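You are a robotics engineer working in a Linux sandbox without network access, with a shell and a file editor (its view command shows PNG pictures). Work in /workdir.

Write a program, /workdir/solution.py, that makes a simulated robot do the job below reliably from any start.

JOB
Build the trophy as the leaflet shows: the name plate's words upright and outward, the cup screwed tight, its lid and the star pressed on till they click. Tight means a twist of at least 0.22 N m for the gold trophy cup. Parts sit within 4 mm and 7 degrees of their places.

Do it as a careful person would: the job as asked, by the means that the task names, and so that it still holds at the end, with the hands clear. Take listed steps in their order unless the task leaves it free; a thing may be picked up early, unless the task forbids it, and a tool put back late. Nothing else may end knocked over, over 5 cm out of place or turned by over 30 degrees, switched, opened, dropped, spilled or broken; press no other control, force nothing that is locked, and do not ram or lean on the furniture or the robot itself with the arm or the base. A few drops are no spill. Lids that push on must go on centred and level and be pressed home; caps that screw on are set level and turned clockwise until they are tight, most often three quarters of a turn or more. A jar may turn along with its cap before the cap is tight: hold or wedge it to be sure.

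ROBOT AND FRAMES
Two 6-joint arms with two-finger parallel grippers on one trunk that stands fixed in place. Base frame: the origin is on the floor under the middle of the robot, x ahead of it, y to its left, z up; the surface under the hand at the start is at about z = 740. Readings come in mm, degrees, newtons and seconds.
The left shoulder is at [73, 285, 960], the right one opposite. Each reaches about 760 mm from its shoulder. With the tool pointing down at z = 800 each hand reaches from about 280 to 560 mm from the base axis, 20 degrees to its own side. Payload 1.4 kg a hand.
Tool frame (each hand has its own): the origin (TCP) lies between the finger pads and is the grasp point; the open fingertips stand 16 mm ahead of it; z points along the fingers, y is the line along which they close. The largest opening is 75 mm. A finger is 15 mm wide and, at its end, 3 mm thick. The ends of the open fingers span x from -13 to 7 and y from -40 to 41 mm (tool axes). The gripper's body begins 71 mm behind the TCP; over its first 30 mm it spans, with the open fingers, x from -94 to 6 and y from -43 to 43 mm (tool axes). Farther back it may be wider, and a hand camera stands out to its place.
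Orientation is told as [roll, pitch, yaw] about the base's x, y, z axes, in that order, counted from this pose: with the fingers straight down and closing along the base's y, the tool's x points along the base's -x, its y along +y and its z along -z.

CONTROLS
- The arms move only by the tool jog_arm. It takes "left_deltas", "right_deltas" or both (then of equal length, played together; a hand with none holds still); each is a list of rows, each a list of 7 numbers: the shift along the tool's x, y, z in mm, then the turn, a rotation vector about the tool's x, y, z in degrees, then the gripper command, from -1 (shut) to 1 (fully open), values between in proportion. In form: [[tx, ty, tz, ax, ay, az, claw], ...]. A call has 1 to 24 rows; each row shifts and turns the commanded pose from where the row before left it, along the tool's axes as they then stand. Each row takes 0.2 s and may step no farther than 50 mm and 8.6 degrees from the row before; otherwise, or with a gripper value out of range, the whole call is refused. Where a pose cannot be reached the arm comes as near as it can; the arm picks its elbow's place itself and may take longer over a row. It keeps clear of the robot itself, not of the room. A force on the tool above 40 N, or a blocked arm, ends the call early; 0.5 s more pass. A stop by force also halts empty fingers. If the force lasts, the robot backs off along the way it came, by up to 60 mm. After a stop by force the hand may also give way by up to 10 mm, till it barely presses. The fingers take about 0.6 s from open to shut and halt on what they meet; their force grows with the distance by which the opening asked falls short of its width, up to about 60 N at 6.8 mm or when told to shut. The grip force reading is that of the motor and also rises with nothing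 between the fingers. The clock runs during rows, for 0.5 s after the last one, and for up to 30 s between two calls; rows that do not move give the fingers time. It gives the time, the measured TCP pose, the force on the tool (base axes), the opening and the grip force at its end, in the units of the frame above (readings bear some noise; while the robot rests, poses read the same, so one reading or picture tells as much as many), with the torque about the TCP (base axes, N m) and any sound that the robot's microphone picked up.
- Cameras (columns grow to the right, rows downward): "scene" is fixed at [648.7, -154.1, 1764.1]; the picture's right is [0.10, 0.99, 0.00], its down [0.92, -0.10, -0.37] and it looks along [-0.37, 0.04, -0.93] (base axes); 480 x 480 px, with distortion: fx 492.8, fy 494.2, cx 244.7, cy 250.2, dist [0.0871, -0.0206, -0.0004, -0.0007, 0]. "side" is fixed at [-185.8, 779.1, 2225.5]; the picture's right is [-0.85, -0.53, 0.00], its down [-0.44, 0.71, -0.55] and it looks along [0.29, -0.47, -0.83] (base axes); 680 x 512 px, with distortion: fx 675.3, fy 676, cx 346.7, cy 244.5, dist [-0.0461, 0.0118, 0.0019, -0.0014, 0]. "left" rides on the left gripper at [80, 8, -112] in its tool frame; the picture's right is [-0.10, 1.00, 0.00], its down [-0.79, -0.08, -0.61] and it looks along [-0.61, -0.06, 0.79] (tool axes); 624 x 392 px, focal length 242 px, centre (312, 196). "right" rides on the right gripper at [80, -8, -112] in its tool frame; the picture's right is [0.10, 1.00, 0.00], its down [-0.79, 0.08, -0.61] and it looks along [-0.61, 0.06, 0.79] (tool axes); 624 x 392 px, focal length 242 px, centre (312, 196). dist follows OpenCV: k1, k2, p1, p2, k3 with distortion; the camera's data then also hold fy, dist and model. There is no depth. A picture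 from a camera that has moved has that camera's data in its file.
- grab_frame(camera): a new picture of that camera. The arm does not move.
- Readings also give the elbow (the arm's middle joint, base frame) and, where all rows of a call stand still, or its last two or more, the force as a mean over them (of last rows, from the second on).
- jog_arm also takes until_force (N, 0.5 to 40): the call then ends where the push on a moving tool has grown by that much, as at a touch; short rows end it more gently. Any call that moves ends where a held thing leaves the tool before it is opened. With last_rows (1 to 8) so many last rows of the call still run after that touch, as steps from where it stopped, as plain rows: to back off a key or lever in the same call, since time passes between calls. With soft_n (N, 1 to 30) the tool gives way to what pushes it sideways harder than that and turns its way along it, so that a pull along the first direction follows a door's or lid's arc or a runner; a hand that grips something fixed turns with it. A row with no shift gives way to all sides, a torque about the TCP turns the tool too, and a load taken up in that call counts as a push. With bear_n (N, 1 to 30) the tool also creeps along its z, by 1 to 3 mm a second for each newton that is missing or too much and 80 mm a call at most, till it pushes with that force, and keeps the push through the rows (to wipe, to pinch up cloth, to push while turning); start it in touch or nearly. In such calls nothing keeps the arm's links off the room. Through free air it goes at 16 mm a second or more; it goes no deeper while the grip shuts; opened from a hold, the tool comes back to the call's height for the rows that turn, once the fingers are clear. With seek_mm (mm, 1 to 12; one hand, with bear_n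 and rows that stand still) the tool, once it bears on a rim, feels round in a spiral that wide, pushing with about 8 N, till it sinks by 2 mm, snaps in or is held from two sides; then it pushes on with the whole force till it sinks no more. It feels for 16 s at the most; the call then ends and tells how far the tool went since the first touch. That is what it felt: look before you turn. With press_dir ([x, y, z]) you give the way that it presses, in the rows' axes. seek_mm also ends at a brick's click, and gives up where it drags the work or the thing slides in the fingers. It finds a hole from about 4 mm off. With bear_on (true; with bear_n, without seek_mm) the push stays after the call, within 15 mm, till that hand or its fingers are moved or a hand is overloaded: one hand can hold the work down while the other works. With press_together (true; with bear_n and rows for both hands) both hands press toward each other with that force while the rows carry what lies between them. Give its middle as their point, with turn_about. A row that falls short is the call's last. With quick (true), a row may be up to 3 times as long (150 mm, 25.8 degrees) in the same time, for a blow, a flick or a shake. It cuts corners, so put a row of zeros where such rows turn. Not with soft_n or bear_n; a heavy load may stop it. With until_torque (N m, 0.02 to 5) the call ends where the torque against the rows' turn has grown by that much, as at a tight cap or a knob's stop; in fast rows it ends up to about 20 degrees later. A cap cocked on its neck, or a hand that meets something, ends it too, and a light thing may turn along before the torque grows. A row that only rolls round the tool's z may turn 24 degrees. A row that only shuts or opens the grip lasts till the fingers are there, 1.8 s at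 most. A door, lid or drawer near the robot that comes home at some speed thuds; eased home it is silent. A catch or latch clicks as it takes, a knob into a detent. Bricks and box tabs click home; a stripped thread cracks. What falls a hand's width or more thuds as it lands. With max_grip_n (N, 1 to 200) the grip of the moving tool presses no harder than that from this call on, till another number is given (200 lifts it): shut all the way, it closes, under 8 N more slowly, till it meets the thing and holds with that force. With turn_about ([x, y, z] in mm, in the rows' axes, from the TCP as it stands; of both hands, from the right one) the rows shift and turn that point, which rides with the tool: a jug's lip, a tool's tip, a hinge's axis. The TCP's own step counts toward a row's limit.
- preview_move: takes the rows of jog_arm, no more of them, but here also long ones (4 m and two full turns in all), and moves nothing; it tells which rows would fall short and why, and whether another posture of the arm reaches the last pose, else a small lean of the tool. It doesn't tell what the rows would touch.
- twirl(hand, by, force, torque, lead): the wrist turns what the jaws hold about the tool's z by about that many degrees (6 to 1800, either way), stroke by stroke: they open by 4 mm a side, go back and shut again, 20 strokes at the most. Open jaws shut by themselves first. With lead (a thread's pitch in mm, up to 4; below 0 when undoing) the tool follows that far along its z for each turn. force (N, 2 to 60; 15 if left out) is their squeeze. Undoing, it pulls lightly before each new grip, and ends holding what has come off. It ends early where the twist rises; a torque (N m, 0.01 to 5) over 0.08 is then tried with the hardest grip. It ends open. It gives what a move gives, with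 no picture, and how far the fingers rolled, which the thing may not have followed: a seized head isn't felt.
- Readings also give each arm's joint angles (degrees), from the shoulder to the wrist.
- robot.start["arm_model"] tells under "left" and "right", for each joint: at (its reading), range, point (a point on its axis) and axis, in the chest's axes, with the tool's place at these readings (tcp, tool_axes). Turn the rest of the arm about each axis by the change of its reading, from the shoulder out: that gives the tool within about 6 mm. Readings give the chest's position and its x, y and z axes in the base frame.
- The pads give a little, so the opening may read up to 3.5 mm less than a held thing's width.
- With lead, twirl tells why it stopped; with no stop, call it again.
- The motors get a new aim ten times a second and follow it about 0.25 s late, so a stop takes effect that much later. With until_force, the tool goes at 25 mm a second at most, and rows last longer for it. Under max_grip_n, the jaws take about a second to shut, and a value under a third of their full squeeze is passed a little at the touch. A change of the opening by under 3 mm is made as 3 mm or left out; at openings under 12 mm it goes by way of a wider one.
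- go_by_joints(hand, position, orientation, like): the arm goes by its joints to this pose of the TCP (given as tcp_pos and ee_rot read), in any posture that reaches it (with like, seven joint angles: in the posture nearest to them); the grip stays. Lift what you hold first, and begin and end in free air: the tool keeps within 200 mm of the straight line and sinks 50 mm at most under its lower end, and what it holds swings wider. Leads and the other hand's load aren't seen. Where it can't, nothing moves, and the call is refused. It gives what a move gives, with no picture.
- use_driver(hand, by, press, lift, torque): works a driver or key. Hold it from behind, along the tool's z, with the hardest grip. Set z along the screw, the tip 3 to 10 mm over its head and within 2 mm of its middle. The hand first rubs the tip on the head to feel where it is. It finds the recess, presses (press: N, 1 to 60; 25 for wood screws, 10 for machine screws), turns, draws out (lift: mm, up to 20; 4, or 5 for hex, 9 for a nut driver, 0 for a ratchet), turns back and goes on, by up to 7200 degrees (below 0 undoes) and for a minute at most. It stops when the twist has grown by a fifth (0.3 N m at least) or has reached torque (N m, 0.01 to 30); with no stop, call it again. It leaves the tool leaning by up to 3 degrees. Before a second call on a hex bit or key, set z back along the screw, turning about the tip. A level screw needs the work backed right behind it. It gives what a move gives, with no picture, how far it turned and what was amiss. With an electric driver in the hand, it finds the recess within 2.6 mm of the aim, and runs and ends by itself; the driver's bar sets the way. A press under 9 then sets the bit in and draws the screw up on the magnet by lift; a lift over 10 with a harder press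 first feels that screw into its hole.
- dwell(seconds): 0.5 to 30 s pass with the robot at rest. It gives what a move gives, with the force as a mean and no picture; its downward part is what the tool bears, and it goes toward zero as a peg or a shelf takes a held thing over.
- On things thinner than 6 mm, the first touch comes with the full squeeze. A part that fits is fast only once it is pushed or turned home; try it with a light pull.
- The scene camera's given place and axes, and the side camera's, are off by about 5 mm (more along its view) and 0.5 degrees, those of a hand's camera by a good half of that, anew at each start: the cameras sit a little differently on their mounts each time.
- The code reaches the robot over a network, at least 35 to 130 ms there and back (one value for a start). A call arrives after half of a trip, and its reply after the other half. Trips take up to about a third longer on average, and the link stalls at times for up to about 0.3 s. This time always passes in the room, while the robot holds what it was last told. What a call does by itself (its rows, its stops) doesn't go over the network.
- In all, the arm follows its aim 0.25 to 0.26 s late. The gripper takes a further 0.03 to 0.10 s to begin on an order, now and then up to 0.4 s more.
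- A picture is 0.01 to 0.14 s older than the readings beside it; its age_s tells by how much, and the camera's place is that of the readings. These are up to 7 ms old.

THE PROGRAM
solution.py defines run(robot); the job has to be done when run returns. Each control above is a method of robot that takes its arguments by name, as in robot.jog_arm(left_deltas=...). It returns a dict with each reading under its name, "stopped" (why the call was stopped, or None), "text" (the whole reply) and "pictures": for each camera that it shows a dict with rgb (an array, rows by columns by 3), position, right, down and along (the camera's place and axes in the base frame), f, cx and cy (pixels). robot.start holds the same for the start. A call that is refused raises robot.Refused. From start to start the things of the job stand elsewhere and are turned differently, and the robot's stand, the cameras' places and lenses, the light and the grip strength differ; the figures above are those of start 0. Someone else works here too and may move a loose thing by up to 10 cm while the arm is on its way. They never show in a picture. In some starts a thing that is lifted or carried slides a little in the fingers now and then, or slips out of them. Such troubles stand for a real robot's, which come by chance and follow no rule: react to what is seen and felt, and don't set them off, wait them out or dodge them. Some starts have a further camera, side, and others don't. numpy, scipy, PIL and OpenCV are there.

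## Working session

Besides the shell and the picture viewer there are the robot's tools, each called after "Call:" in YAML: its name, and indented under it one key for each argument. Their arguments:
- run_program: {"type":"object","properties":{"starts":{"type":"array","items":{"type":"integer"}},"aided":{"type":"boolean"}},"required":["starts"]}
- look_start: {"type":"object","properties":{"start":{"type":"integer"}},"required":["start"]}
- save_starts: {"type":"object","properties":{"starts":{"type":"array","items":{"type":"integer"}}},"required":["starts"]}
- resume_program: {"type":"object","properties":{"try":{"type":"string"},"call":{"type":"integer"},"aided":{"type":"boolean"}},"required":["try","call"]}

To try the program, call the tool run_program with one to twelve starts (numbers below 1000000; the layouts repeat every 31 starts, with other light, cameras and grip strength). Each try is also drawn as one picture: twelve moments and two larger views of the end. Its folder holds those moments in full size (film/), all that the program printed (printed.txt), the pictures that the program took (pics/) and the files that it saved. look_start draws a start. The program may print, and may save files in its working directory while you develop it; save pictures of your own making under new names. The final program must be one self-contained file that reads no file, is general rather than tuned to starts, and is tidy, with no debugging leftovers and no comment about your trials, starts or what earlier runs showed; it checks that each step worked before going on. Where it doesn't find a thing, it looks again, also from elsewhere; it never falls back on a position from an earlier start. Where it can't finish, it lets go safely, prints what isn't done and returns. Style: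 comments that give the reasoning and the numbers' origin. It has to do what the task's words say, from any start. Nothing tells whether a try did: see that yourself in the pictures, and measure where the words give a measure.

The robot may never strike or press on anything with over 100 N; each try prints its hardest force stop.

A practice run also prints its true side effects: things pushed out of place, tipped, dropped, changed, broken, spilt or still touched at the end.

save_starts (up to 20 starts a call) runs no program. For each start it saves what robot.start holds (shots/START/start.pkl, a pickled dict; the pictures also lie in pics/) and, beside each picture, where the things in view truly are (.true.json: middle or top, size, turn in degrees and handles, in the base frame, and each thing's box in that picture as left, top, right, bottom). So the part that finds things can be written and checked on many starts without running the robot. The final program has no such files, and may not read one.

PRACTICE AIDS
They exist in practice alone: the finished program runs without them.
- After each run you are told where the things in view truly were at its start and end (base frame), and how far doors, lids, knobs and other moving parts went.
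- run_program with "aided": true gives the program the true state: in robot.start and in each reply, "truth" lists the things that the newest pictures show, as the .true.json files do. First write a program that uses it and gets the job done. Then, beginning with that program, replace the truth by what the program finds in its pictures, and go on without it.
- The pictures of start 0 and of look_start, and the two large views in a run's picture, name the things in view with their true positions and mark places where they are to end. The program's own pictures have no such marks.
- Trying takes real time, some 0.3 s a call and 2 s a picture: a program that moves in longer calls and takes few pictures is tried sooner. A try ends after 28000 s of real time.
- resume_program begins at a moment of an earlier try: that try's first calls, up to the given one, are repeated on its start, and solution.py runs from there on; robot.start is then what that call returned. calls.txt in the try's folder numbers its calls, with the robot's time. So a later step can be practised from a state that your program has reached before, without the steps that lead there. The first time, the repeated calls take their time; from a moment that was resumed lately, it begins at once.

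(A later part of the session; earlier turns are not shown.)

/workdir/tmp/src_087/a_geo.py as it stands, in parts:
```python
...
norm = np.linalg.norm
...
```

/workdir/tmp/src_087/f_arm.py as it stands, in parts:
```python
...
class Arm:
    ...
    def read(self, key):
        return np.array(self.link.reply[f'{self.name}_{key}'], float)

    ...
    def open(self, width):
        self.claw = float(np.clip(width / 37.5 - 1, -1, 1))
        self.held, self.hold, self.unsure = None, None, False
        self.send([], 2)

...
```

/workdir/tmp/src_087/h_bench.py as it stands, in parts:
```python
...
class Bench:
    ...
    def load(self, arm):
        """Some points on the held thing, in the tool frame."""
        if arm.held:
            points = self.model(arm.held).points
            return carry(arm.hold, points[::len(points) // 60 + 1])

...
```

Call:
run_program:
  starts: [6012,6013,6014,6015,6016,6017,6018,6019,6020,6021,6022,6023]
  aided: false

```text
start 6012: the program ran to its end; ended at 1261 s after 693 calls; force stops 0; side effects: none; picture: runs/087_start6012/film.png
truly, at the start (base frame, mm): trophy base middle [476.0, -185.0, 824.0], turned -135.0 degrees; silver name plate middle [565.0, 153.0, 763.0], turned -80.0 degrees; white marble drum middle [387.0, 117.0, 749.0], turned -70.0 degrees; gold column dish middle [495.0, 140.0, 746.0], turned -91.0 degrees; blue column middle [418.0, 296.0, 775.0], turned -74.0 degrees; silver column top middle [583.0, -16.0, 748.0], turned 46.0 degrees; gold cup stem middle [638.0, 202.0, 754.0], turned -7.0 degrees; gold trophy cup middle [368.0, -57.0, 769.0], turned -163.0 degrees; gold cup lid middle [591.0, -330.0, 755.0], turned 101.0 degrees; red star middle [588.0, -109.0,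 746.0], turned -24.0 degrees; parts stand middle [570.0, 128.0, 747.0], turned -80.0 degrees
truly, at the end (base frame, mm): trophy base middle [344.0, -184.0, 824.0], turned 112.0 degrees; silver name plate middle [385.0, -166.0, 764.0], turned 112.0 degrees; white marble drum middle [342.0, -184.0, 779.0], turned 178.0 degrees; gold column dish middle [343.0, -185.0, 794.0], turned 156.0 degrees; blue column middle [343.0, -185.0, 827.0], turned 123.0 degrees; silver column top middle [342.0, -185.0, 863.0], turned -60.0 degrees; gold cup stem middle [342.0, -185.0, 885.0], turned -161.0 degrees; gold trophy cup middle [342.0, -185.0, 928.0], turned -117.0 degrees; gold cup lid middle [342.0, -185.0, 966.0], turned 125.0 degrees; red star middle [342.0, -185.0, 998.0], turned -63.0 degrees
Done: kit found.
Done: name plate put in.
Done: drum put on.
Done: dish put on.
Done: column put on.
Done: top put on.
Done: stem put on.
Done: cup put on.
Done: cup screwed tight.
Done: lid pressed on.
Done: star pressed on.

start 6013: the program ran to its end; ended at 1303 s after 765 calls; force stops 0; side effects: none; picture: runs/087_start6013/film.png
truly, at the start (base frame, mm): trophy base middle [498.0, -108.0, 824.0], turned -79.0 degrees; silver name plate middle [619.0, 259.0, 763.0], turned -70.0 degrees; white marble drum middle [534.0, 210.0, 749.0], turned -97.0 degrees; gold column dish middle [629.0, -77.0, 746.0], turned 58.0 degrees; blue column middle [461.0, 215.0, 775.0], turned -93.0 degrees; silver column top middle [521.0, 120.0, 748.0], turned 162.0 degrees; gold cup stem middle [393.0, 293.0, 754.0], turned -106.0 degrees; gold trophy cup middle [613.0, 17.0, 769.0], turned 90.0 degrees; gold cup lid middle [520.0, -340.0, 755.0],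 turned 160.0 degrees; red star middle [519.0, 398.0, 746.0], turned -176.0 degrees
truly, at the end (base frame, mm): trophy base middle [409.0, -292.0, 824.0], turned 108.0 degrees; silver name plate middle [451.0, -277.0, 764.0], turned 108.0 degrees; white marble drum middle [406.0, -292.0, 779.0], turned 129.0 degrees; gold column dish middle [406.0, -293.0, 794.0], turned -29.0 degrees; blue column middle [407.0, -293.0, 827.0], turned 133.0 degrees; silver column top middle [406.0, -293.0, 864.0], turned 24.0 degrees; gold cup stem middle [406.0, -292.0, 885.0], turned 92.0 degrees; gold trophy cup middle [406.0, -293.0, 928.0], turned 152.0 degrees; gold cup lid middle [406.0, -293.0, 967.0], turned 153.0 degrees; red star middle [406.0, -293.0, 998.0], turned -72.0 degrees
Done: kit found.
Done: name plate put in.
Done: drum put on.
Done: dish put on.
Done: column put on.
Done: top put on.
Done: stem put on.
Done: cup put on.
Done: cup screwed tight.
Done: lid pressed on.
Done: star pressed on.

start 6014: the program ran to its end; ended at 1081 s after 595 calls; force stops 0; side effects: none; picture: runs/087_start6014/film.png
truly, at the start (base frame, mm): trophy base middle [336.0, -165.0, 824.0], turned -98.0 degrees; silver name plate middle [467.0, 98.0, 763.0], turned -94.0 degrees; white marble drum middle [492.0, -93.0, 749.0], turned -76.0 degrees; gold column dish middle [357.0, -427.0, 746.0], turned -138.0 degrees; blue column middle [388.0, -14.0, 775.0], turned -54.0 degrees; silver column top middle [494.0, -198.0, 748.0], turned 39.0 degrees; gold cup stem middle [370.0, 119.0, 754.0], turned 31.0 degrees; gold trophy cup middle [231.0, -478.0, 769.0], turned -164.0 degrees; gold cup lid middle [263.0, -345.0, 755.0], turned -144.0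 degrees; red star middle [226.0, 285.0, 746.0], turned -9.0 degrees; parts stand middle [466.0, 73.0, 747.0], turned -94.0 degrees; leaflet middle [663.0, -20.0, 873.0], turned -90.0 degrees
truly, at the end (base frame, mm): trophy base middle [302.0, -166.0, 824.0], turned 124.0 degrees; silver name plate middle [338.0, -141.0, 764.0], turned 124.0 degrees; white marble drum middle [299.0, -167.0, 779.0], turned -163.0 degrees; gold column dish middle [300.0, -168.0, 794.0], turned -165.0 degrees; blue column middle [300.0, -168.0, 827.0], turned -162.0 degrees; silver column top middle [299.0, -168.0, 863.0], turned -46.0 degrees; gold cup stem middle [299.0, -168.0, 885.0], turned -101.0 degrees; gold trophy cup middle [299.0, -168.0, 928.0], turned -35.0 degrees; gold cup lid middle [299.0, -168.0, 966.0], turned -50.0 degrees; red star middle [299.0, -168.0, 998.0], turned -55.0 degrees
Done: kit found.
Done: name plate put in.
Done: drum put on.
Done: dish put on.
Done: column put on.
Done: top put on.
Done: stem put on.
Done: cup put on.
Done: cup screwed tight.
Done: lid pressed on.
Done: star pressed on.

start 6015: the program ran to its end; ended at 1076 s after 642 calls; force stops 0; side effects: none; picture: runs/087_start6015/film.png
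truly, at the start (base frame, mm): trophy base middle [224.0, -150.0, 824.0], turned 44.0 degrees; silver name plate middle [503.0, 53.0, 763.0], turned -122.0 degrees; white marble drum middle [286.0, 10.0, 749.0], turned 126.0 degrees; gold column dish middle [229.0, -316.0, 746.0], turned -61.0 degrees; blue column middle [481.0, -102.0, 775.0], turned 111.0 degrees; silver column top middle [361.0, -159.0, 748.0], turned -65.0 degrees; gold cup stem middle [290.0, 170.0, 754.0], turned 14.0 degrees; gold trophy cup middle [366.0, -302.0, 769.0], turned 15.0 degrees; gold cup lid middle [474.0, -217.0, 755.0], turned -163.0 degrees; red star middle [491.0, 161.0, 746.0], turned 47.0 degrees; parts stand middle [490.0, 31.0, 747.0], turned -122.0 degrees; leaflet middle [675.0, -186.0, 873.0], turned -89.0 degrees
truly, at the end (base frame, mm): trophy base middle [258.0, -104.0, 824.0], turned 162.0 degrees; silver name plate middle [271.0, -61.0, 764.0], turned 162.0 degrees; white marble drum middle [257.0, -106.0, 779.0], turned 102.0 degrees; gold column dish middle [257.0, -106.0, 794.0], turned -97.0 degrees; blue column middle [257.0, -106.0, 827.0], turned 102.0 degrees; silver column top middle [257.0, -106.0, 863.0], turned -77.0 degrees; gold cup stem middle [257.0, -106.0, 885.0], turned -33.0 degrees; gold trophy cup middle [257.0, -106.0, 928.0], turned 178.0 degrees; gold cup lid middle [257.0, -106.0, 966.0], turned -136.0 degrees; red star middle [257.0, -106.0, 998.0], turned -15.0 degrees
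Done: kit found.
Done: name plate put in.
Done: drum put on.
Done: dish put on.
Done: column put on.
Done: top put on.
Done: stem put on.
Done: cup put on.
Done: cup screwed tight.
Done: lid pressed on.
Done: star pressed on.

start 6016: the program ran to its end; ended at 1183 s after 632 calls; force stops 0; side effects: none; picture: runs/087_start6016/film.png
truly, at the start (base frame, mm): trophy base middle [352.0, -35.0, 824.0], turned -110.0 degrees; silver name plate middle [490.0, 82.0, 763.0], turned -117.0 degrees; white marble drum middle [585.0, 203.0, 749.0], turned 88.0 degrees; gold column dish middle [387.0, -370.0, 746.0], turned 35.0 degrees; blue column middle [484.0, -106.0, 775.0], turned 40.0 degrees; silver column top middle [479.0, -493.0, 748.0], turned -139.0 degrees; gold cup stem middle [270.0, 204.0, 754.0], turned 130.0 degrees; gold trophy cup middle [353.0, -192.0, 769.0], turned 178.0 degrees; gold cup lid middle [482.0, -284.0, 755.0], turned 4.0 degrees; red star middle [478.0, -183.0, 746.0], turned 51.0 degrees; parts stand middle [479.0, 60.0, 747.0], turned -117.0 degrees
truly, at the end (base frame, mm): trophy base middle [275.0, -62.0, 824.0], turned 144.0 degrees; silver name plate middle [300.0, -25.0, 764.0], turned 144.0 degrees; white marble drum middle [273.0, -64.0, 779.0], turned -7.0 degrees; gold column dish middle [273.0, -64.0, 794.0], turned 39.0 degrees; blue column middle [273.0, -64.0, 827.0], turned 0.0 degrees; silver column top middle [273.0, -64.0, 864.0], turned -120.0 degrees; gold cup stem middle [273.0, -64.0, 885.0], turned 52.0 degrees; gold trophy cup middle [273.0, -64.0, 928.0], turned -48.0 degrees; gold cup lid middle [273.0, -64.0, 967.0], turned 60.0 degrees; red star middle [273.0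, -64.0, 998.0], turned -35.0 degrees
Done: kit found.
Done: name plate put in.
Done: drum put on.
Done: dish put on.
Done: column put on.
Done: top put on.
Done: stem put on.
Done: cup put on.
Done: cup screwed tight.
Done: lid pressed on.
Done: star pressed on.

start 6017: the program ran to its end; ended at 1544 s after 836 calls; force stops 0; side effects: none; picture: runs/087_start6017/film.png
truly, at the start (base frame, mm): trophy base middle [511.0, 78.0, 824.0], turned 71.0 degrees; silver name plate middle [656.0, 66.0, 763.0], turned -67.0 degrees; white marble drum middle [535.0, -41.0, 749.0], turned 146.0 degrees; gold column dish middle [569.0, -241.0, 746.0], turned -12.0 degrees; blue column middle [426.0, 221.0, 775.0], turned 158.0 degrees; silver column top middle [546.0, -432.0, 748.0], turned -72.0 degrees; gold cup stem middle [416.0, 288.0, 754.0], turned 175.0 degrees; gold trophy cup middle [409.0, -117.0, 769.0], turned 80.0 degrees; gold cup lid middle [653.0, -246.0, 755.0], turned 17.0 degrees; red star middle [501.0, 229.0, 746.0], turned -135.0 degrees; parts stand middle [667.0, 44.0, 747.0], turned -67.0 degrees
truly, at the end (base frame, mm): trophy base middle [398.0, -307.0, 824.0], turned 95.0 degrees; silver name plate middle [443.0, -303.0, 764.0], turned 95.0 degrees; white marble drum middle [396.0, -307.0, 779.0], turned -57.0 degrees; gold column dish middle [396.0, -308.0, 794.0], turned 160.0 degrees; blue column middle [396.0, -308.0, 827.0], turned -77.0 degrees; silver column top middle [396.0, -307.0, 864.0], turned 113.0 degrees; gold cup stem middle [396.0, -307.0, 886.0], turned -101.0 degrees; gold trophy cup middle [396.0, -307.0, 929.0], turned -167.0 degrees; gold cup lid middle [396.0, -307.0, 967.0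], turned 29.0 degrees; red star middle [396.0, -307.0, 999.0], turned 95.0 degrees
Done: kit found.
Done: name plate put in.
Done: drum put on.
Done: dish put on.
Mishap: the column is not where it was.
Done: column put on.
Done: top put on.
Done: stem put on.
Done: cup put on.
Done: cup screwed tight.
Done: lid pressed on.
Mishap: the right arm stopped: stopped in row 12 (right hand): the held thing left the tool; the commanded pose is now the measured one.
Mishap: the left arm stopped: stopped in row 7 (left hand): the held thing left the tool; the commanded pose is now the measured one.
Done: star pressed on.

start 6018: the program ran to its end; ended at 1242 s after 695 calls; force stops 0; side effects: none; picture: runs/087_start6018/film.png
truly, at the start (base frame, mm): trophy base middle [280.0, -112.0, 824.0], turned -68.0 degrees; silver name plate middle [452.0, 154.0, 763.0], turned -88.0 degrees; white marble drum middle [384.0, 172.0, 749.0], turned 93.0 degrees; gold column dish middle [462.0, -328.0, 746.0], turned -117.0 degrees; blue column middle [265.0, 433.0, 775.0], turned 2.0 degrees; silver column top middle [451.0, -88.0, 748.0], turned 149.0 degrees; gold cup stem middle [216.0, 178.0, 754.0], turned -50.0 degrees; gold trophy cup middle [401.0, -167.0, 769.0], turned -88.0 degrees; gold cup lid middle [330.0, 5.0, 755.0], turned 27.0 degrees; red star middle [468.0, 3.0, 746.0], turned 60.0 degrees; parts stand middle [454.0, 129.0, 747.0], turned -88.0 degrees; leaflet middle [646.0, -21.0, 873.0], turned -88.0 degrees
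truly, at the end (base frame, mm): trophy base middle [294.0, -119.0, 824.0], turned 127.0 degrees; silver name plate middle [330.0, -93.0, 764.0], turned 127.0 degrees; white marble drum middle [292.0, -121.0, 779.0], turned 40.0 degrees; gold column dish middle [292.0, -121.0, 794.0], turned -141.0 degrees; blue column middle [292.0, -121.0, 827.0], turned 167.0 degrees; silver column top middle [292.0, -121.0, 864.0], turned 87.0 degrees; gold cup stem middle [292.0, -120.0, 885.0], turned 18.0 degrees; gold trophy cup middle [292.0, -121.0, 928.0], turned 20.0 degrees; gold cup lid middle [292.0, -121.0, 966.0], turned 32.0 degrees; red star middle [292.0, -121.0, 998.0], turned -54.0 degrees
Done: kit found.
Done: name plate put in.
Done: drum put on.
Done: dish put on.
Done: column put on.
Done: top put on.
Done: stem put on.
Done: cup put on.
Done: cup screwed tight.
Done: lid pressed on.
Done: star pressed on.

start 6019: the program ran to its end; ended at 1194 s after 668 calls; force stops 0; side effects: none; picture: runs/087_start6019/film.png
truly, at the start (base frame, mm): trophy base middle [628.0, 55.0, 824.0], turned -88.0 degrees; silver name plate middle [617.0, 242.0, 763.0], turned -104.0 degrees; white marble drum middle [428.0, 23.0, 749.0], turned -159.0 degrees; gold column dish middle [461.0, -132.0, 746.0], turned -54.0 degrees; blue column middle [517.0, 318.0, 775.0], turned 146.0 degrees; silver column top middle [568.0, -102.0, 748.0], turned -6.0 degrees; gold cup stem middle [425.0, 262.0, 754.0], turned -11.0 degrees; gold trophy cup middle [467.0, 145.0, 769.0], turned -30.0 degrees; gold cup lid middle [554.0, -313.0, 755.0], turned -35.0 degrees; red star middle [381.0, 121.0, 746.0], turned -58.0 degrees; parts stand middle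 [612.0, 217.0, 747.0], turned -104.0 degrees
truly, at the end (base frame, mm): trophy base middle [361.0, -172.0, 824.0], turned 121.0 degrees; silver name plate middle [399.0, -148.0, 764.0], turned 121.0 degrees; white marble drum middle [359.0, -173.0, 779.0], turned 83.0 degrees; gold column dish middle [359.0, -173.0, 794.0], turned -174.0 degrees; blue column middle [359.0, -173.0, 827.0], turned -22.0 degrees; silver column top middle [359.0, -173.0, 864.0], turned -100.0 degrees; gold cup stem middle [359.0, -173.0, 885.0], turned 174.0 degrees; gold trophy cup middle [359.0, -173.0, 928.0], turned -24.0 degrees; gold cup lid middle [359.0, -173.0, 967.0], turned -14.0 degrees; red star middle [359.0, -173.0, 998.0], turned -57.0 degrees
Done: kit found.
Done: name plate put in.
Done: drum put on.
Done: dish put on.
Done: column put on.
Done: top put on.
Done: stem put on.
Done: cup put on.
Done: cup screwed tight.
Done: lid pressed on.
Done: star pressed on.

start 6020: the program ran to its end; ended at 1242 s after 714 calls; force stops 0; side effects: none; picture: runs/087_start6020/film.png
truly, at the start (base frame, mm): trophy base middle [512.0, -230.0, 824.0], turned 1.0 degrees; silver name plate middle [549.0, -47.0, 763.0], turned -66.0 degrees; white marble drum middle [460.0, 166.0, 749.0], turned -95.0 degrees; gold column dish middle [481.0, -345.0, 746.0], turned 18.0 degrees; blue column middle [331.0, -42.0, 775.0], turned -104.0 degrees; silver column top middle [445.0, -465.0, 748.0], turned -33.0 degrees; gold cup stem middle [354.0, 62.0, 754.0], turned 65.0 degrees; gold trophy cup middle [456.0, -56.0, 769.0], turned -102.0 degrees; gold cup lid middle [378.0, -211.0, 755.0], turned -113.0 degrees; red star middle [447.0,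 56.0, 746.0], turned 156.0 degrees; parts stand middle [559.0, -70.0, 747.0], turned -66.0 degrees
truly, at the end (base frame, mm): trophy base middle [285.0, 147.0, 824.0], turned -125.0 degrees; silver name plate middle [249.0, 172.0, 764.0], turned -125.0 degrees; white marble drum middle [287.0, 146.0, 779.0], turned 156.0 degrees; gold column dish middle [288.0, 145.0, 794.0], turned -47.0 degrees; blue column middle [288.0, 146.0, 827.0], turned 171.0 degrees; silver column top middle [288.0, 145.0, 864.0], turned -46.0 degrees; gold cup stem middle [288.0, 145.0, 885.0], turned -70.0 degrees; gold trophy cup middle [287.0, 146.0, 928.0], turned -27.0 degrees; gold cup lid middle [287.0, 146.0, 967.0], turned -72.0 degrees; red star middle [287.0, 146.0, 998.0], turned -126.0 degrees
Done: kit found.
Done: name plate put in.
Done: drum put on.
Done: dish put on.
Done: column put on.
Done: top put on.
Mishap: the stem is not where it was.
Done: stem put on.
Done: cup put on.
Done: cup screwed tight.
Done: lid pressed on.
Done: star pressed on.

start 6021: the program ran to its end; ended at 1209 s after 703 calls; force stops 0; side effects: none; picture: runs/087_start6021/film.png
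truly, at the start (base frame, mm): trophy base middle [500.0, -76.0, 824.0], turned -135.0 degrees; silver name plate middle [705.0, 24.0, 763.0], turned -120.0 degrees; white marble drum middle [520.0, 194.0, 749.0], turned -67.0 degrees; gold column dish middle [486.0, -213.0, 746.0], turned 164.0 degrees; blue column middle [610.0, -115.0, 775.0], turned -48.0 degrees; silver column top middle [354.0, -416.0, 748.0], turned -174.0 degrees; gold cup stem middle [430.0, -153.0, 754.0], turned 48.0 degrees; gold trophy cup middle [554.0, 46.0, 769.0], turned -149.0 degrees; gold cup lid middle [344.0, 4.0, 755.0], turned 115.0 degrees; red star middle [375.0, -92.0, 746.0], turned -45.0 degrees; parts stand middle [693.0, 2.0, 747.0], turned -120.0 degrees
truly, at the end (base frame, mm): trophy base middle [285.0, -174.0, 824.0], turned 146.0 degrees; silver name plate middle [309.0, -137.0, 764.0], turned 146.0 degrees; white marble drum middle [283.0, -177.0, 779.0], turned -131.0 degrees; gold column dish middle [284.0, -176.0, 794.0], turned 127.0 degrees; blue column middle [284.0, -176.0, 827.0], turned -87.0 degrees; silver column top middle [284.0, -176.0, 864.0], turned 174.0 degrees; gold cup stem middle [283.0, -177.0, 885.0], turned -11.0 degrees; gold trophy cup middle [283.0, -176.0, 928.0], turned -40.0 degrees; gold cup lid middle [283.0, -176.0, 967.0], turned 96.0 degrees; red star middle [283.0, -176.0, 998.0], turned -31.0 degrees; ribbon spool middle [382.0, -693.0, 754.0], turned -128.0 degrees
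Done: kit found.
Done: name plate put in.
Done: drum put on.
Done: dish put on.
Done: column put on.
Done: top put on.
Done: stem put on.
Done: cup put on.
Done: cup screwed tight.
Done: lid pressed on.
Mishap: the left arm cannot reach that far.
Done: star pressed on.

start 6022: the program ran to its end; ended at 1255 s after 708 calls; force stops 0; side effects: none; picture: runs/087_start6022/film.png
truly, at the start (base frame, mm): trophy base middle [316.0, -122.0, 824.0], turned 13.0 degrees; silver name plate middle [580.0, 2.0, 763.0], turned -71.0 degrees; white marble drum middle [336.0, 79.0, 749.0], turned 4.0 degrees; gold column dish middle [489.0, -349.0, 746.0], turned -119.0 degrees; blue column middle [456.0, 321.0, 775.0], turned 109.0 degrees; silver column top middle [361.0, -422.0, 748.0], turned -136.0 degrees; gold cup stem middle [448.0, -67.0, 754.0], turned 97.0 degrees; gold trophy cup middle [464.0, -247.0, 769.0], turned 40.0 degrees; gold cup lid middle [614.0, -383.0, 755.0], turned -8.0 degrees; red star middle [567.0, -265.0, 746.0], turned -158.0 degrees; parts stand middle [589.0, -21.0, 747.0], turned -71.0 degrees
truly, at the end (base frame, mm): trophy base middle [309.0, -144.0, 824.0], turned 127.0 degrees; silver name plate middle [344.0, -116.0, 764.0], turned 127.0 degrees; white marble drum middle [307.0, -145.0, 779.0], turned -109.0 degrees; gold column dish middle [307.0, -145.0, 794.0], turned -170.0 degrees; blue column middle [307.0, -144.0, 827.0], turned -49.0 degrees; silver column top middle [307.0, -145.0, 864.0], turned -172.0 degrees; gold cup stem middle [307.0, -145.0, 886.0], turned 16.0 degrees; gold trophy cup middle [307.0, -145.0, 929.0], turned -67.0 degrees; gold cup lid middle [307.0, -145.0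, 967.0], turned 55.0 degrees; red star middle [307.0, -145.0, 999.0], turned -53.0 degrees
Done: kit found.
Mishap: the base is not where it was.
Done: name plate put in.
Done: drum put on.
Done: dish put on.
Done: column put on.
Done: top put on.
Done: stem put on.
Done: cup put on.
Done: cup screwed tight.
Mishap: the fingers did not close on the lid as they should.
Done: lid pressed on.
Done: star pressed on.

start 6023: the program ran to its end; ended at 1174 s after 668 calls; force stops 0; side effects: none; picture: runs/087_start6023/film.png
truly, at the start (base frame, mm): trophy base middle [412.0, 34.0, 824.0], turned 174.0 degrees; silver name plate middle [661.0, 16.0, 763.0], turned -73.0 degrees; white marble drum middle [446.0, -225.0, 749.0], turned 159.0 degrees; gold column dish middle [562.0, -49.0, 746.0], turned -163.0 degrees; blue column middle [575.0, 187.0, 775.0], turned -39.0 degrees; silver column top middle [565.0, -454.0, 748.0], turned -41.0 degrees; gold cup stem middle [465.0, -87.0, 754.0], turned 45.0 degrees; gold trophy cup middle [576.0, -311.0, 769.0], turned 152.0 degrees; gold cup lid middle [664.0, -156.0, 755.0], turned 167.0 degrees; red star middle [498.0, 219.0, 746.0], turned -85.0 degrees
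truly, at the end (base frame, mm): trophy base middle [397.0, -366.0, 824.0], turned -112.0 degrees; silver name plate middle [356.0, -350.0, 764.0], turned -112.0 degrees; white marble drum middle [400.0, -367.0, 779.0], turned 106.0 degrees; gold column dish middle [400.0, -367.0, 794.0], turned 129.0 degrees; blue column middle [399.0, -367.0, 827.0], turned -144.0 degrees; silver column top middle [399.0, -367.0, 864.0], turned -70.0 degrees; gold cup stem middle [399.0, -367.0, 885.0], turned -29.0 degrees; gold trophy cup middle [399.0, -367.0, 928.0], turned -95.0 degrees; gold cup lid middle [399.0, -367.0, 967.0], turned 150.0 degrees; red star middle [399.0, -367.0, 998.0], turned -112.0 degrees
Done: kit found.
Done: name plate put in.
Done: drum put on.
Done: dish put on.
Done: column put on.
Done: top put on.
Done: stem put on.
Done: cup put on.
Done: cup screwed tight.
Done: lid pressed on.
Done: star pressed on.
```

```bash
cd /workdir; cmp solution.py tmp/final_087.py && echo "solution.py is the file that ran"; ls runs/087_start6017 runs/087_start6017/film; for r in runs/087_*; do echo "$r: clicks $(grep -ci 'snap' $r/calls.txt) thuds $(grep -ci 'thud' $r/calls.txt) cracks $(grep -ci 'crack' $r/calls.txt)"; done; sed -n '300,303p' runs/087_start6017/calls.txt | cut -c1-400
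```

```text
solution.py is the file that ran
runs/087_start6017:
calls.txt
film
film.png
pics
printed.txt
solution.py

runs/087_start6017/film:
00_0s.png
01_43s.png
02_84s.png
03_180s.png
04_250s.png
05_384s.png
06_532s.png
07_771s.png
08_900s.png
09_1117s.png
10_1307s.png
11_1544s.png
runs/087_start6012: clicks 0 thuds 0 cracks 0
runs/087_start6013: clicks 0 thuds 0 cracks 0
runs/087_start6014: clicks 0 thuds 0 cracks 0
runs/087_start6015: clicks 0 thuds 0 cracks 0
runs/087_start6016: clicks 0 thuds 0 cracks 0
runs/087_start6017: clicks 0 thuds 0 cracks 0
runs/087_start6018: clicks 0 thuds 0 cracks 0
runs/087_start6019: clicks 0 thuds 0 cracks 0
runs/087_start6020: clicks 0 thuds 0 cracks 0
runs/087_start6021: clicks 0 thuds 0 cracks 0
runs/087_start6022: clicks 0 thuds 0 cracks 0
runs/087_start6023: clicks 0 thuds 0 cracks 0
300 508.5 s jog_arm
301 509.9 s jog_arm
302 510.9 s jog_arm
303 512.6 s jog_arm
```

View /workdir/runs/087_start6017/film.png

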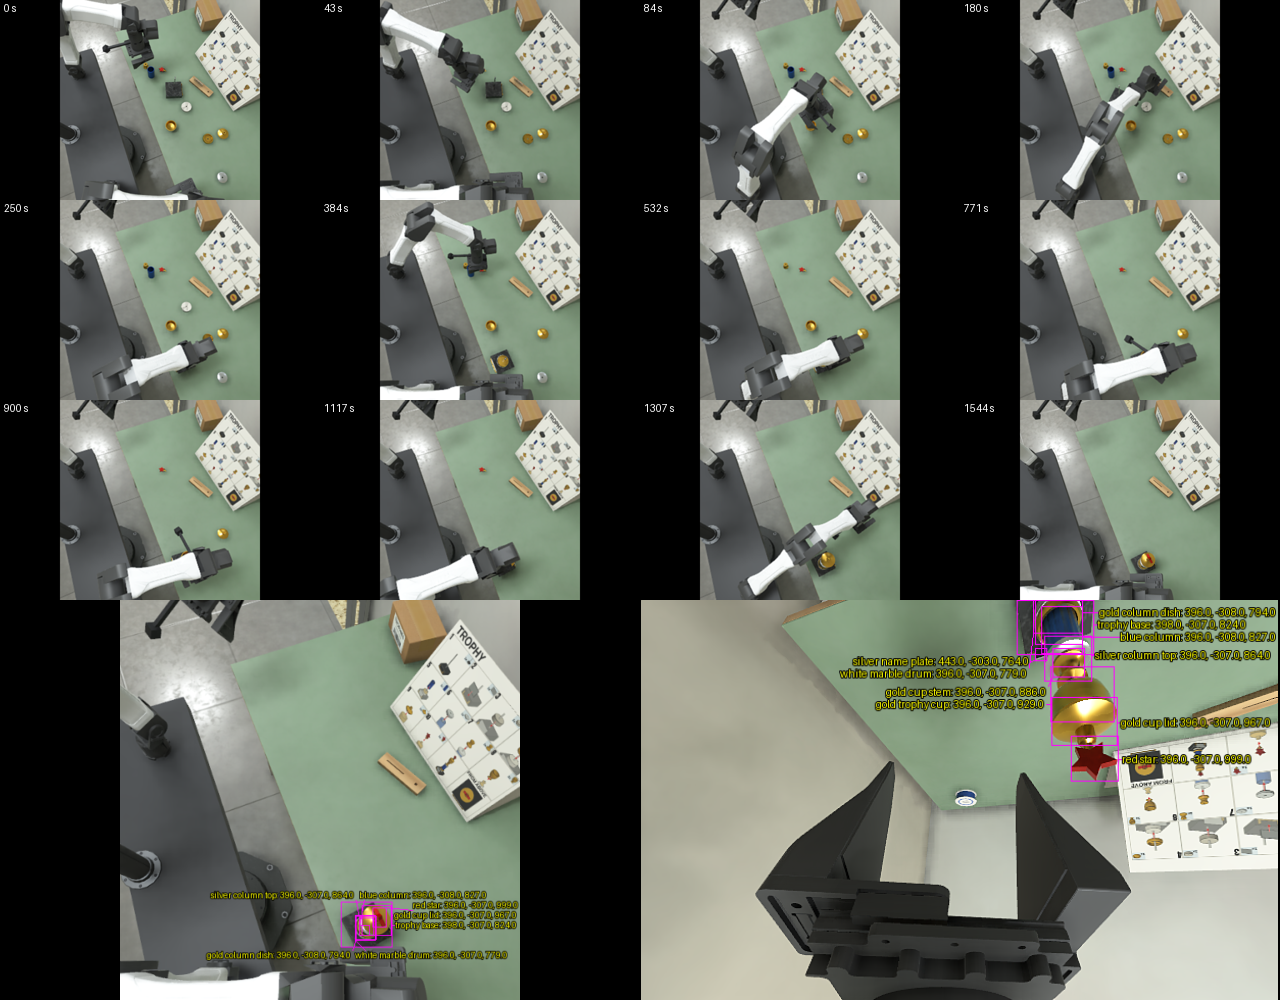

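```bash
cd /workdir; ls runs/087_start6012/pics | tail -4; f=$(ls runs/087_start6012/pics/*.json | tail -1); head -c 600 $f; echo
cat > tmp/plates.py <<'E'
import glob,json,numpy as np,cv2
ends={6012:(385,-166,112),6013:(451,-277,108),6014:(338,-141,124),6015:(271,-61,162),6016:(300,-25,144),6017:(443,-303,95),
6018:(330,-93,127),6019:(399,-148,121),6020:(249,172,-125),6021:(309,-137,146),6022:(344,-116,127),6023:(356,-350,-112)}
tiles=[]
for s,(x,y,a) in ends.items():
    a=np.radians(a); ex=np.array([np.cos(a),np.sin(a),0]); n=np.array([np.sin(a),-np.cos(a),0]); c=np.array([x,y,764.])
    best=[]
    for f in sorted(glob.glob(f'runs/087_start{s}/pics/*.json'),key=lambda f:int(f.split('/')[-1].split('_')[0]))[-45:]:
        if 'true' in f: continue
        d=json.load(open(f)); p=np.array(d['position']); R=np.array([d['right'],d['down'],d['along']])
        v=R@(c-p)
        if v[2]<=0: continue
        u=v[:2]/v[2]*d['f']+[d['cx'],d['cy']]
        if 30<u[0]<594 and 20<u[1]<215: best.append(((p-c)@n/np.linalg.norm(p-c)**2,f,d))
    if not best: tiles.append(np.zeros((240,320,3),np.uint8)); continue
    _,f,d=max(best,key=lambda b:b[0]); p=np.array(d['position']); R=np.array([d['right'],d['down'],d['along']])
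    look=(c-p)/np.linalg.norm(c-p); right=np.cross(look,[0,0,1]); right/=np.linalg.norm(right); down=np.cross(look,right)
    j,i=np.meshgrid(np.linspace(-72,72,320),np.linspace(-54,54,240))
    v=(c+j[...,None]*right+i[...,None]*down-p)@R.T
    m=(v[...,:2]/v[...,2:]*d['f']+[d['cx'],d['cy']]).astype(np.float32)
    t=cv2.remap(cv2.imread(f[:-5]+'.png'),m,None,cv2.INTER_CUBIC)
    cv2.putText(t,str(s),(4,18),0,0.6,(0,255,255),2); tiles.append(t)
cv2.imwrite('tmp/plates087.png',np.vstack([np.hstack(tiles[k:k+4]) for k in (0,4,8)]))
E
python tmp/plates.py
```

```text
727_right.json
727_right.png
742_right.json
742_right.png
{"position": [217.3, -251.5, 1133.1], "right": [-0.4976, 0.8663, -0.044], "down": [0.4128, 0.2811, 0.8664], "along": [0.7629, 0.4129, -0.4975], "f": 241.9, "cx": 312.0, "cy": 196.0, "age_s": 0.024}
```

View /workdir/tmp/plates087.png

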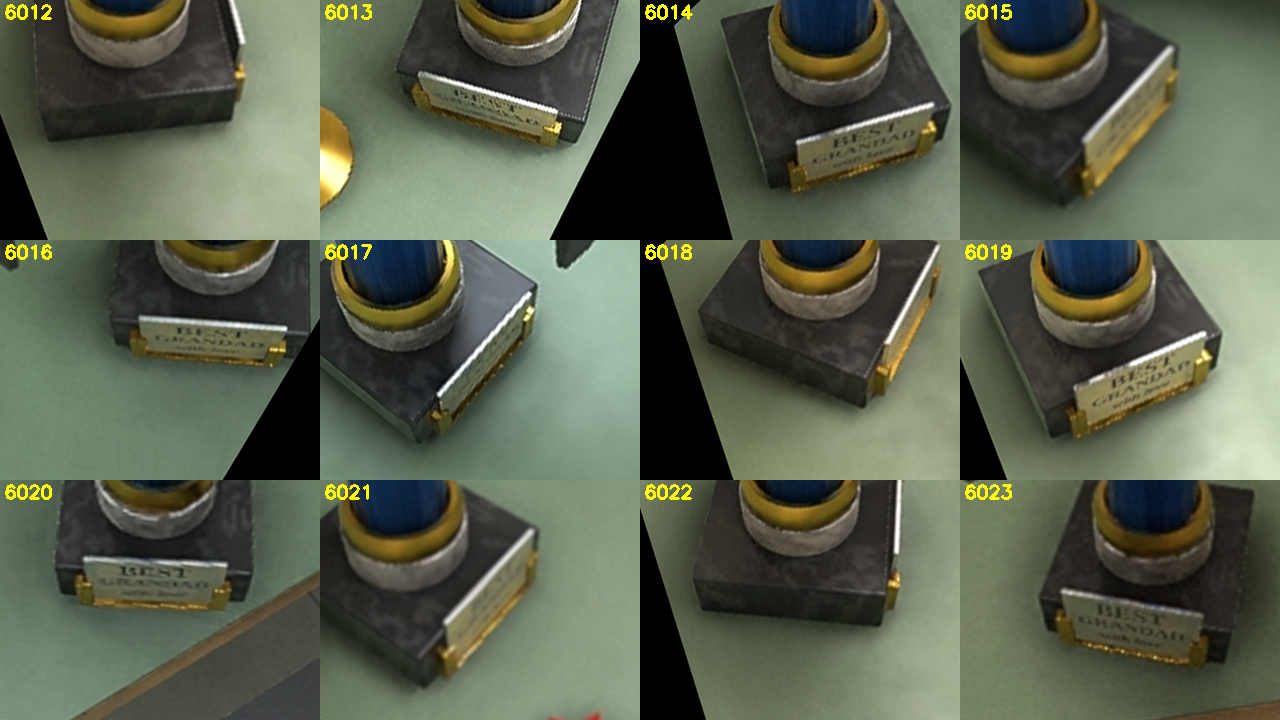

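```bash
cd /workdir; python - <<'E'
s=open('tmp/plates.py').read()
head=s[:s.index('tiles=[]')]
exec(head)
rows=[]
for s in (6012,6015,6017,6018,6021,6022):
    x,y,a=ends[s]; a=np.radians(a); n=np.array([np.sin(a),-np.cos(a),0]); c=np.array([x,y,764.]); best=[]
    for f in sorted(glob.glob(f'runs/087_start{s}/pics/*.json'),key=lambda f:int(f.split('/')[-1].split('_')[0]))[-60:]:
        d=json.load(open(f)); p=np.array(d['position']); R=np.array([d['right'],d['down'],d['along']]); v=R@(c-p)
        if v[2]<=0: continue
        u=v[:2]/v[2]*d['f']+[d['cx'],d['cy']]
        if 5<u[0]<619 and 5<u[1]<260 and (p-c)@n>15: best.append(((p-c)@n/np.linalg.norm(p-c)**2,f,d))
    tiles=[]
    for _,f,d in sorted(best,key=lambda b:-b[0])[:5]:
        p=np.array(d['position']); R=np.array([d['right'],d['down'],d['along']])
        look=(c-p)/np.linalg.norm(c-p); right=np.cross(look,[0,0,1]); right/=np.linalg.norm(right); down=np.cross(look,right)
        j,i=np.meshgrid(np.linspace(-68,68,272),np.linspace(-48,48,192))
        v=(c+j[...,None]*right+i[...,None]*down-p)@R.T
        m=(v[...,:2]/v[...,2:]*d['f']+[d['cx'],d['cy']]).astype(np.float32)
        t=cv2.remap(cv2.imread(f[:-5]+'.png'),m,None,cv2.INTER_CUBIC)
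        cv2.putText(t,f'{s} {f.split("/")[-1][:3]}',(4,18),0,0.5,(0,255,255),1); tiles.append(t)
    rows.append(np.hstack(tiles+[np.zeros((192,272,3),np.uint8)]*(5-len(tiles))))
cv2.imwrite('tmp/plates087b.png',np.vstack(rows))
E
```

```text
(no output)
```

View /workdir/tmp/plates087b.png

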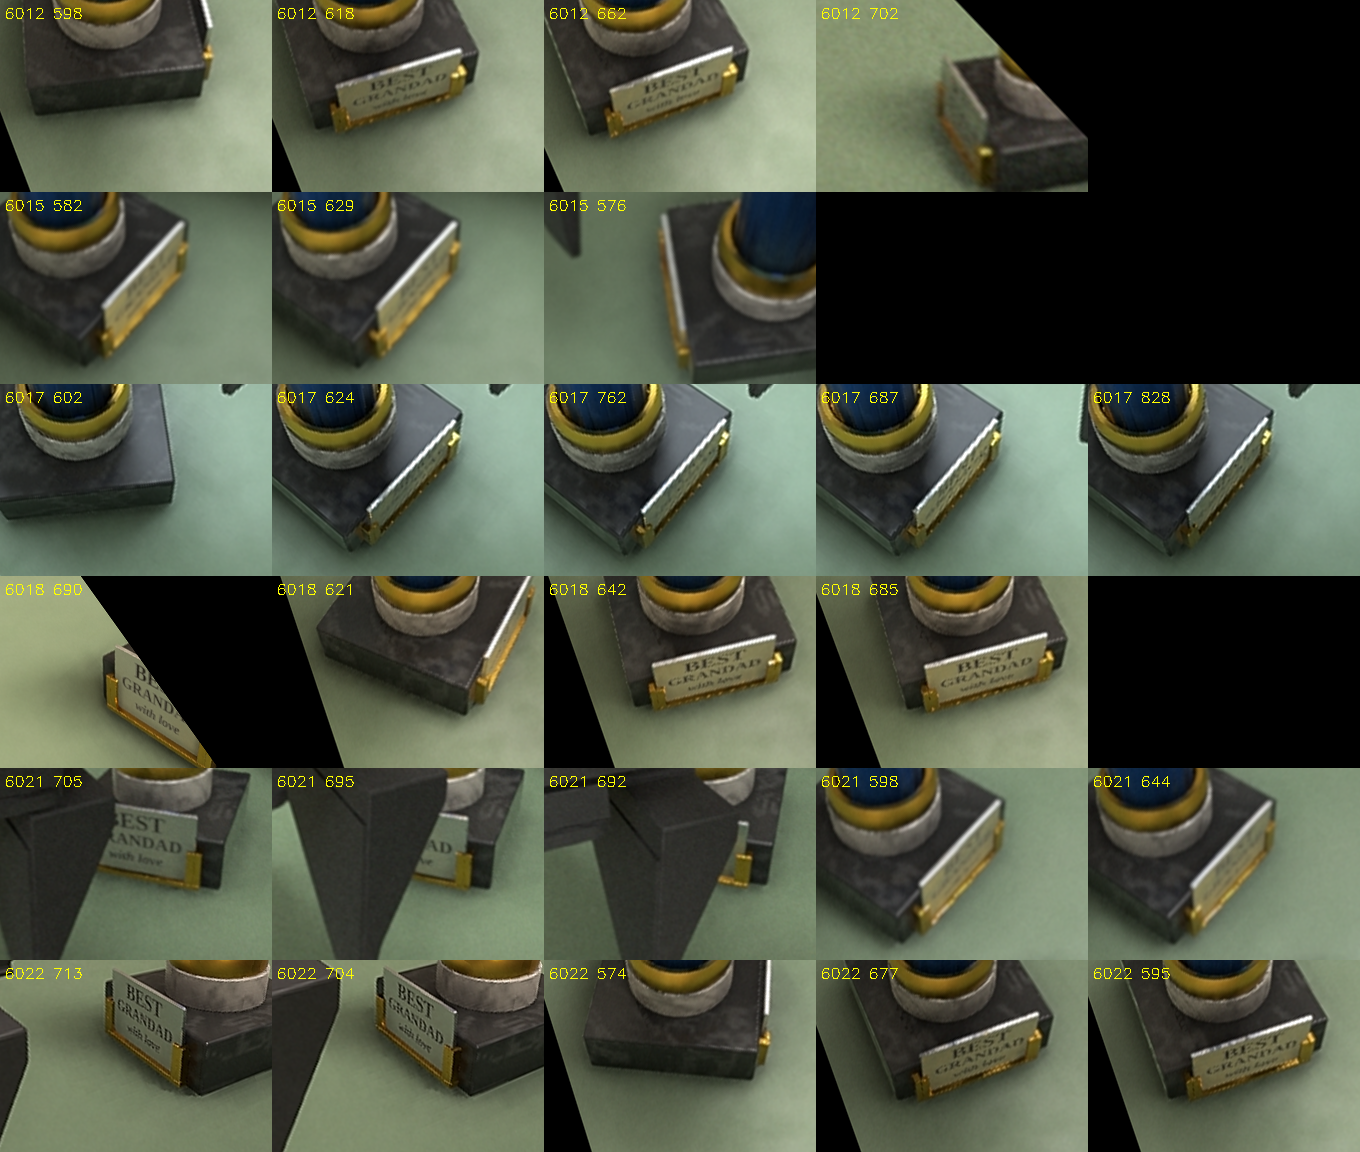

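```bash
cd /workdir; grep -nE "#.*\b(start [0-9]|starts|trial|runs? [0-9]|earlier run|debug|DBG|TODO)" -i solution.py; grep -nE "\b(open\(['\"]|pickle|imwrite|np\.save|np\.load|truth|json)" solution.py; grep -n "print(" solution.py; awk 'length>120' solution.py | wc -l; python -m py_compile solution.py && cmp solution.py runs/087_start6023/solution.py && echo same; grep -h Mishap runs/087_*/printed.txt | cut -c1-110
```

```text
1329:            print(f'A viewpoint is left out: {trouble}.')
2512:                print(f'Mishap: {trouble}.')
2536:                    print(f'Mishap: {trouble}.')
2545:            print(f'Done: {steps.pop(0)[0]}.')
2547:        print(f'Giving up, {trouble}. Not done: {"; ".join(step[0] for step in steps)}.')
0
same
Mishap: the column is not where it was.
Mishap: the right arm stopped: stopped in row 12 (right hand): the held thing left the tool; the commanded pos
Mishap: the left arm stopped: stopped in row 7 (left hand): the held thing left the tool; the commanded pose i
Mishap: the stem is not where it was.
Mishap: the left arm cannot reach that far.
Mishap: the base is not where it was.
Mishap: the fingers did not close on the lid as they should.
```

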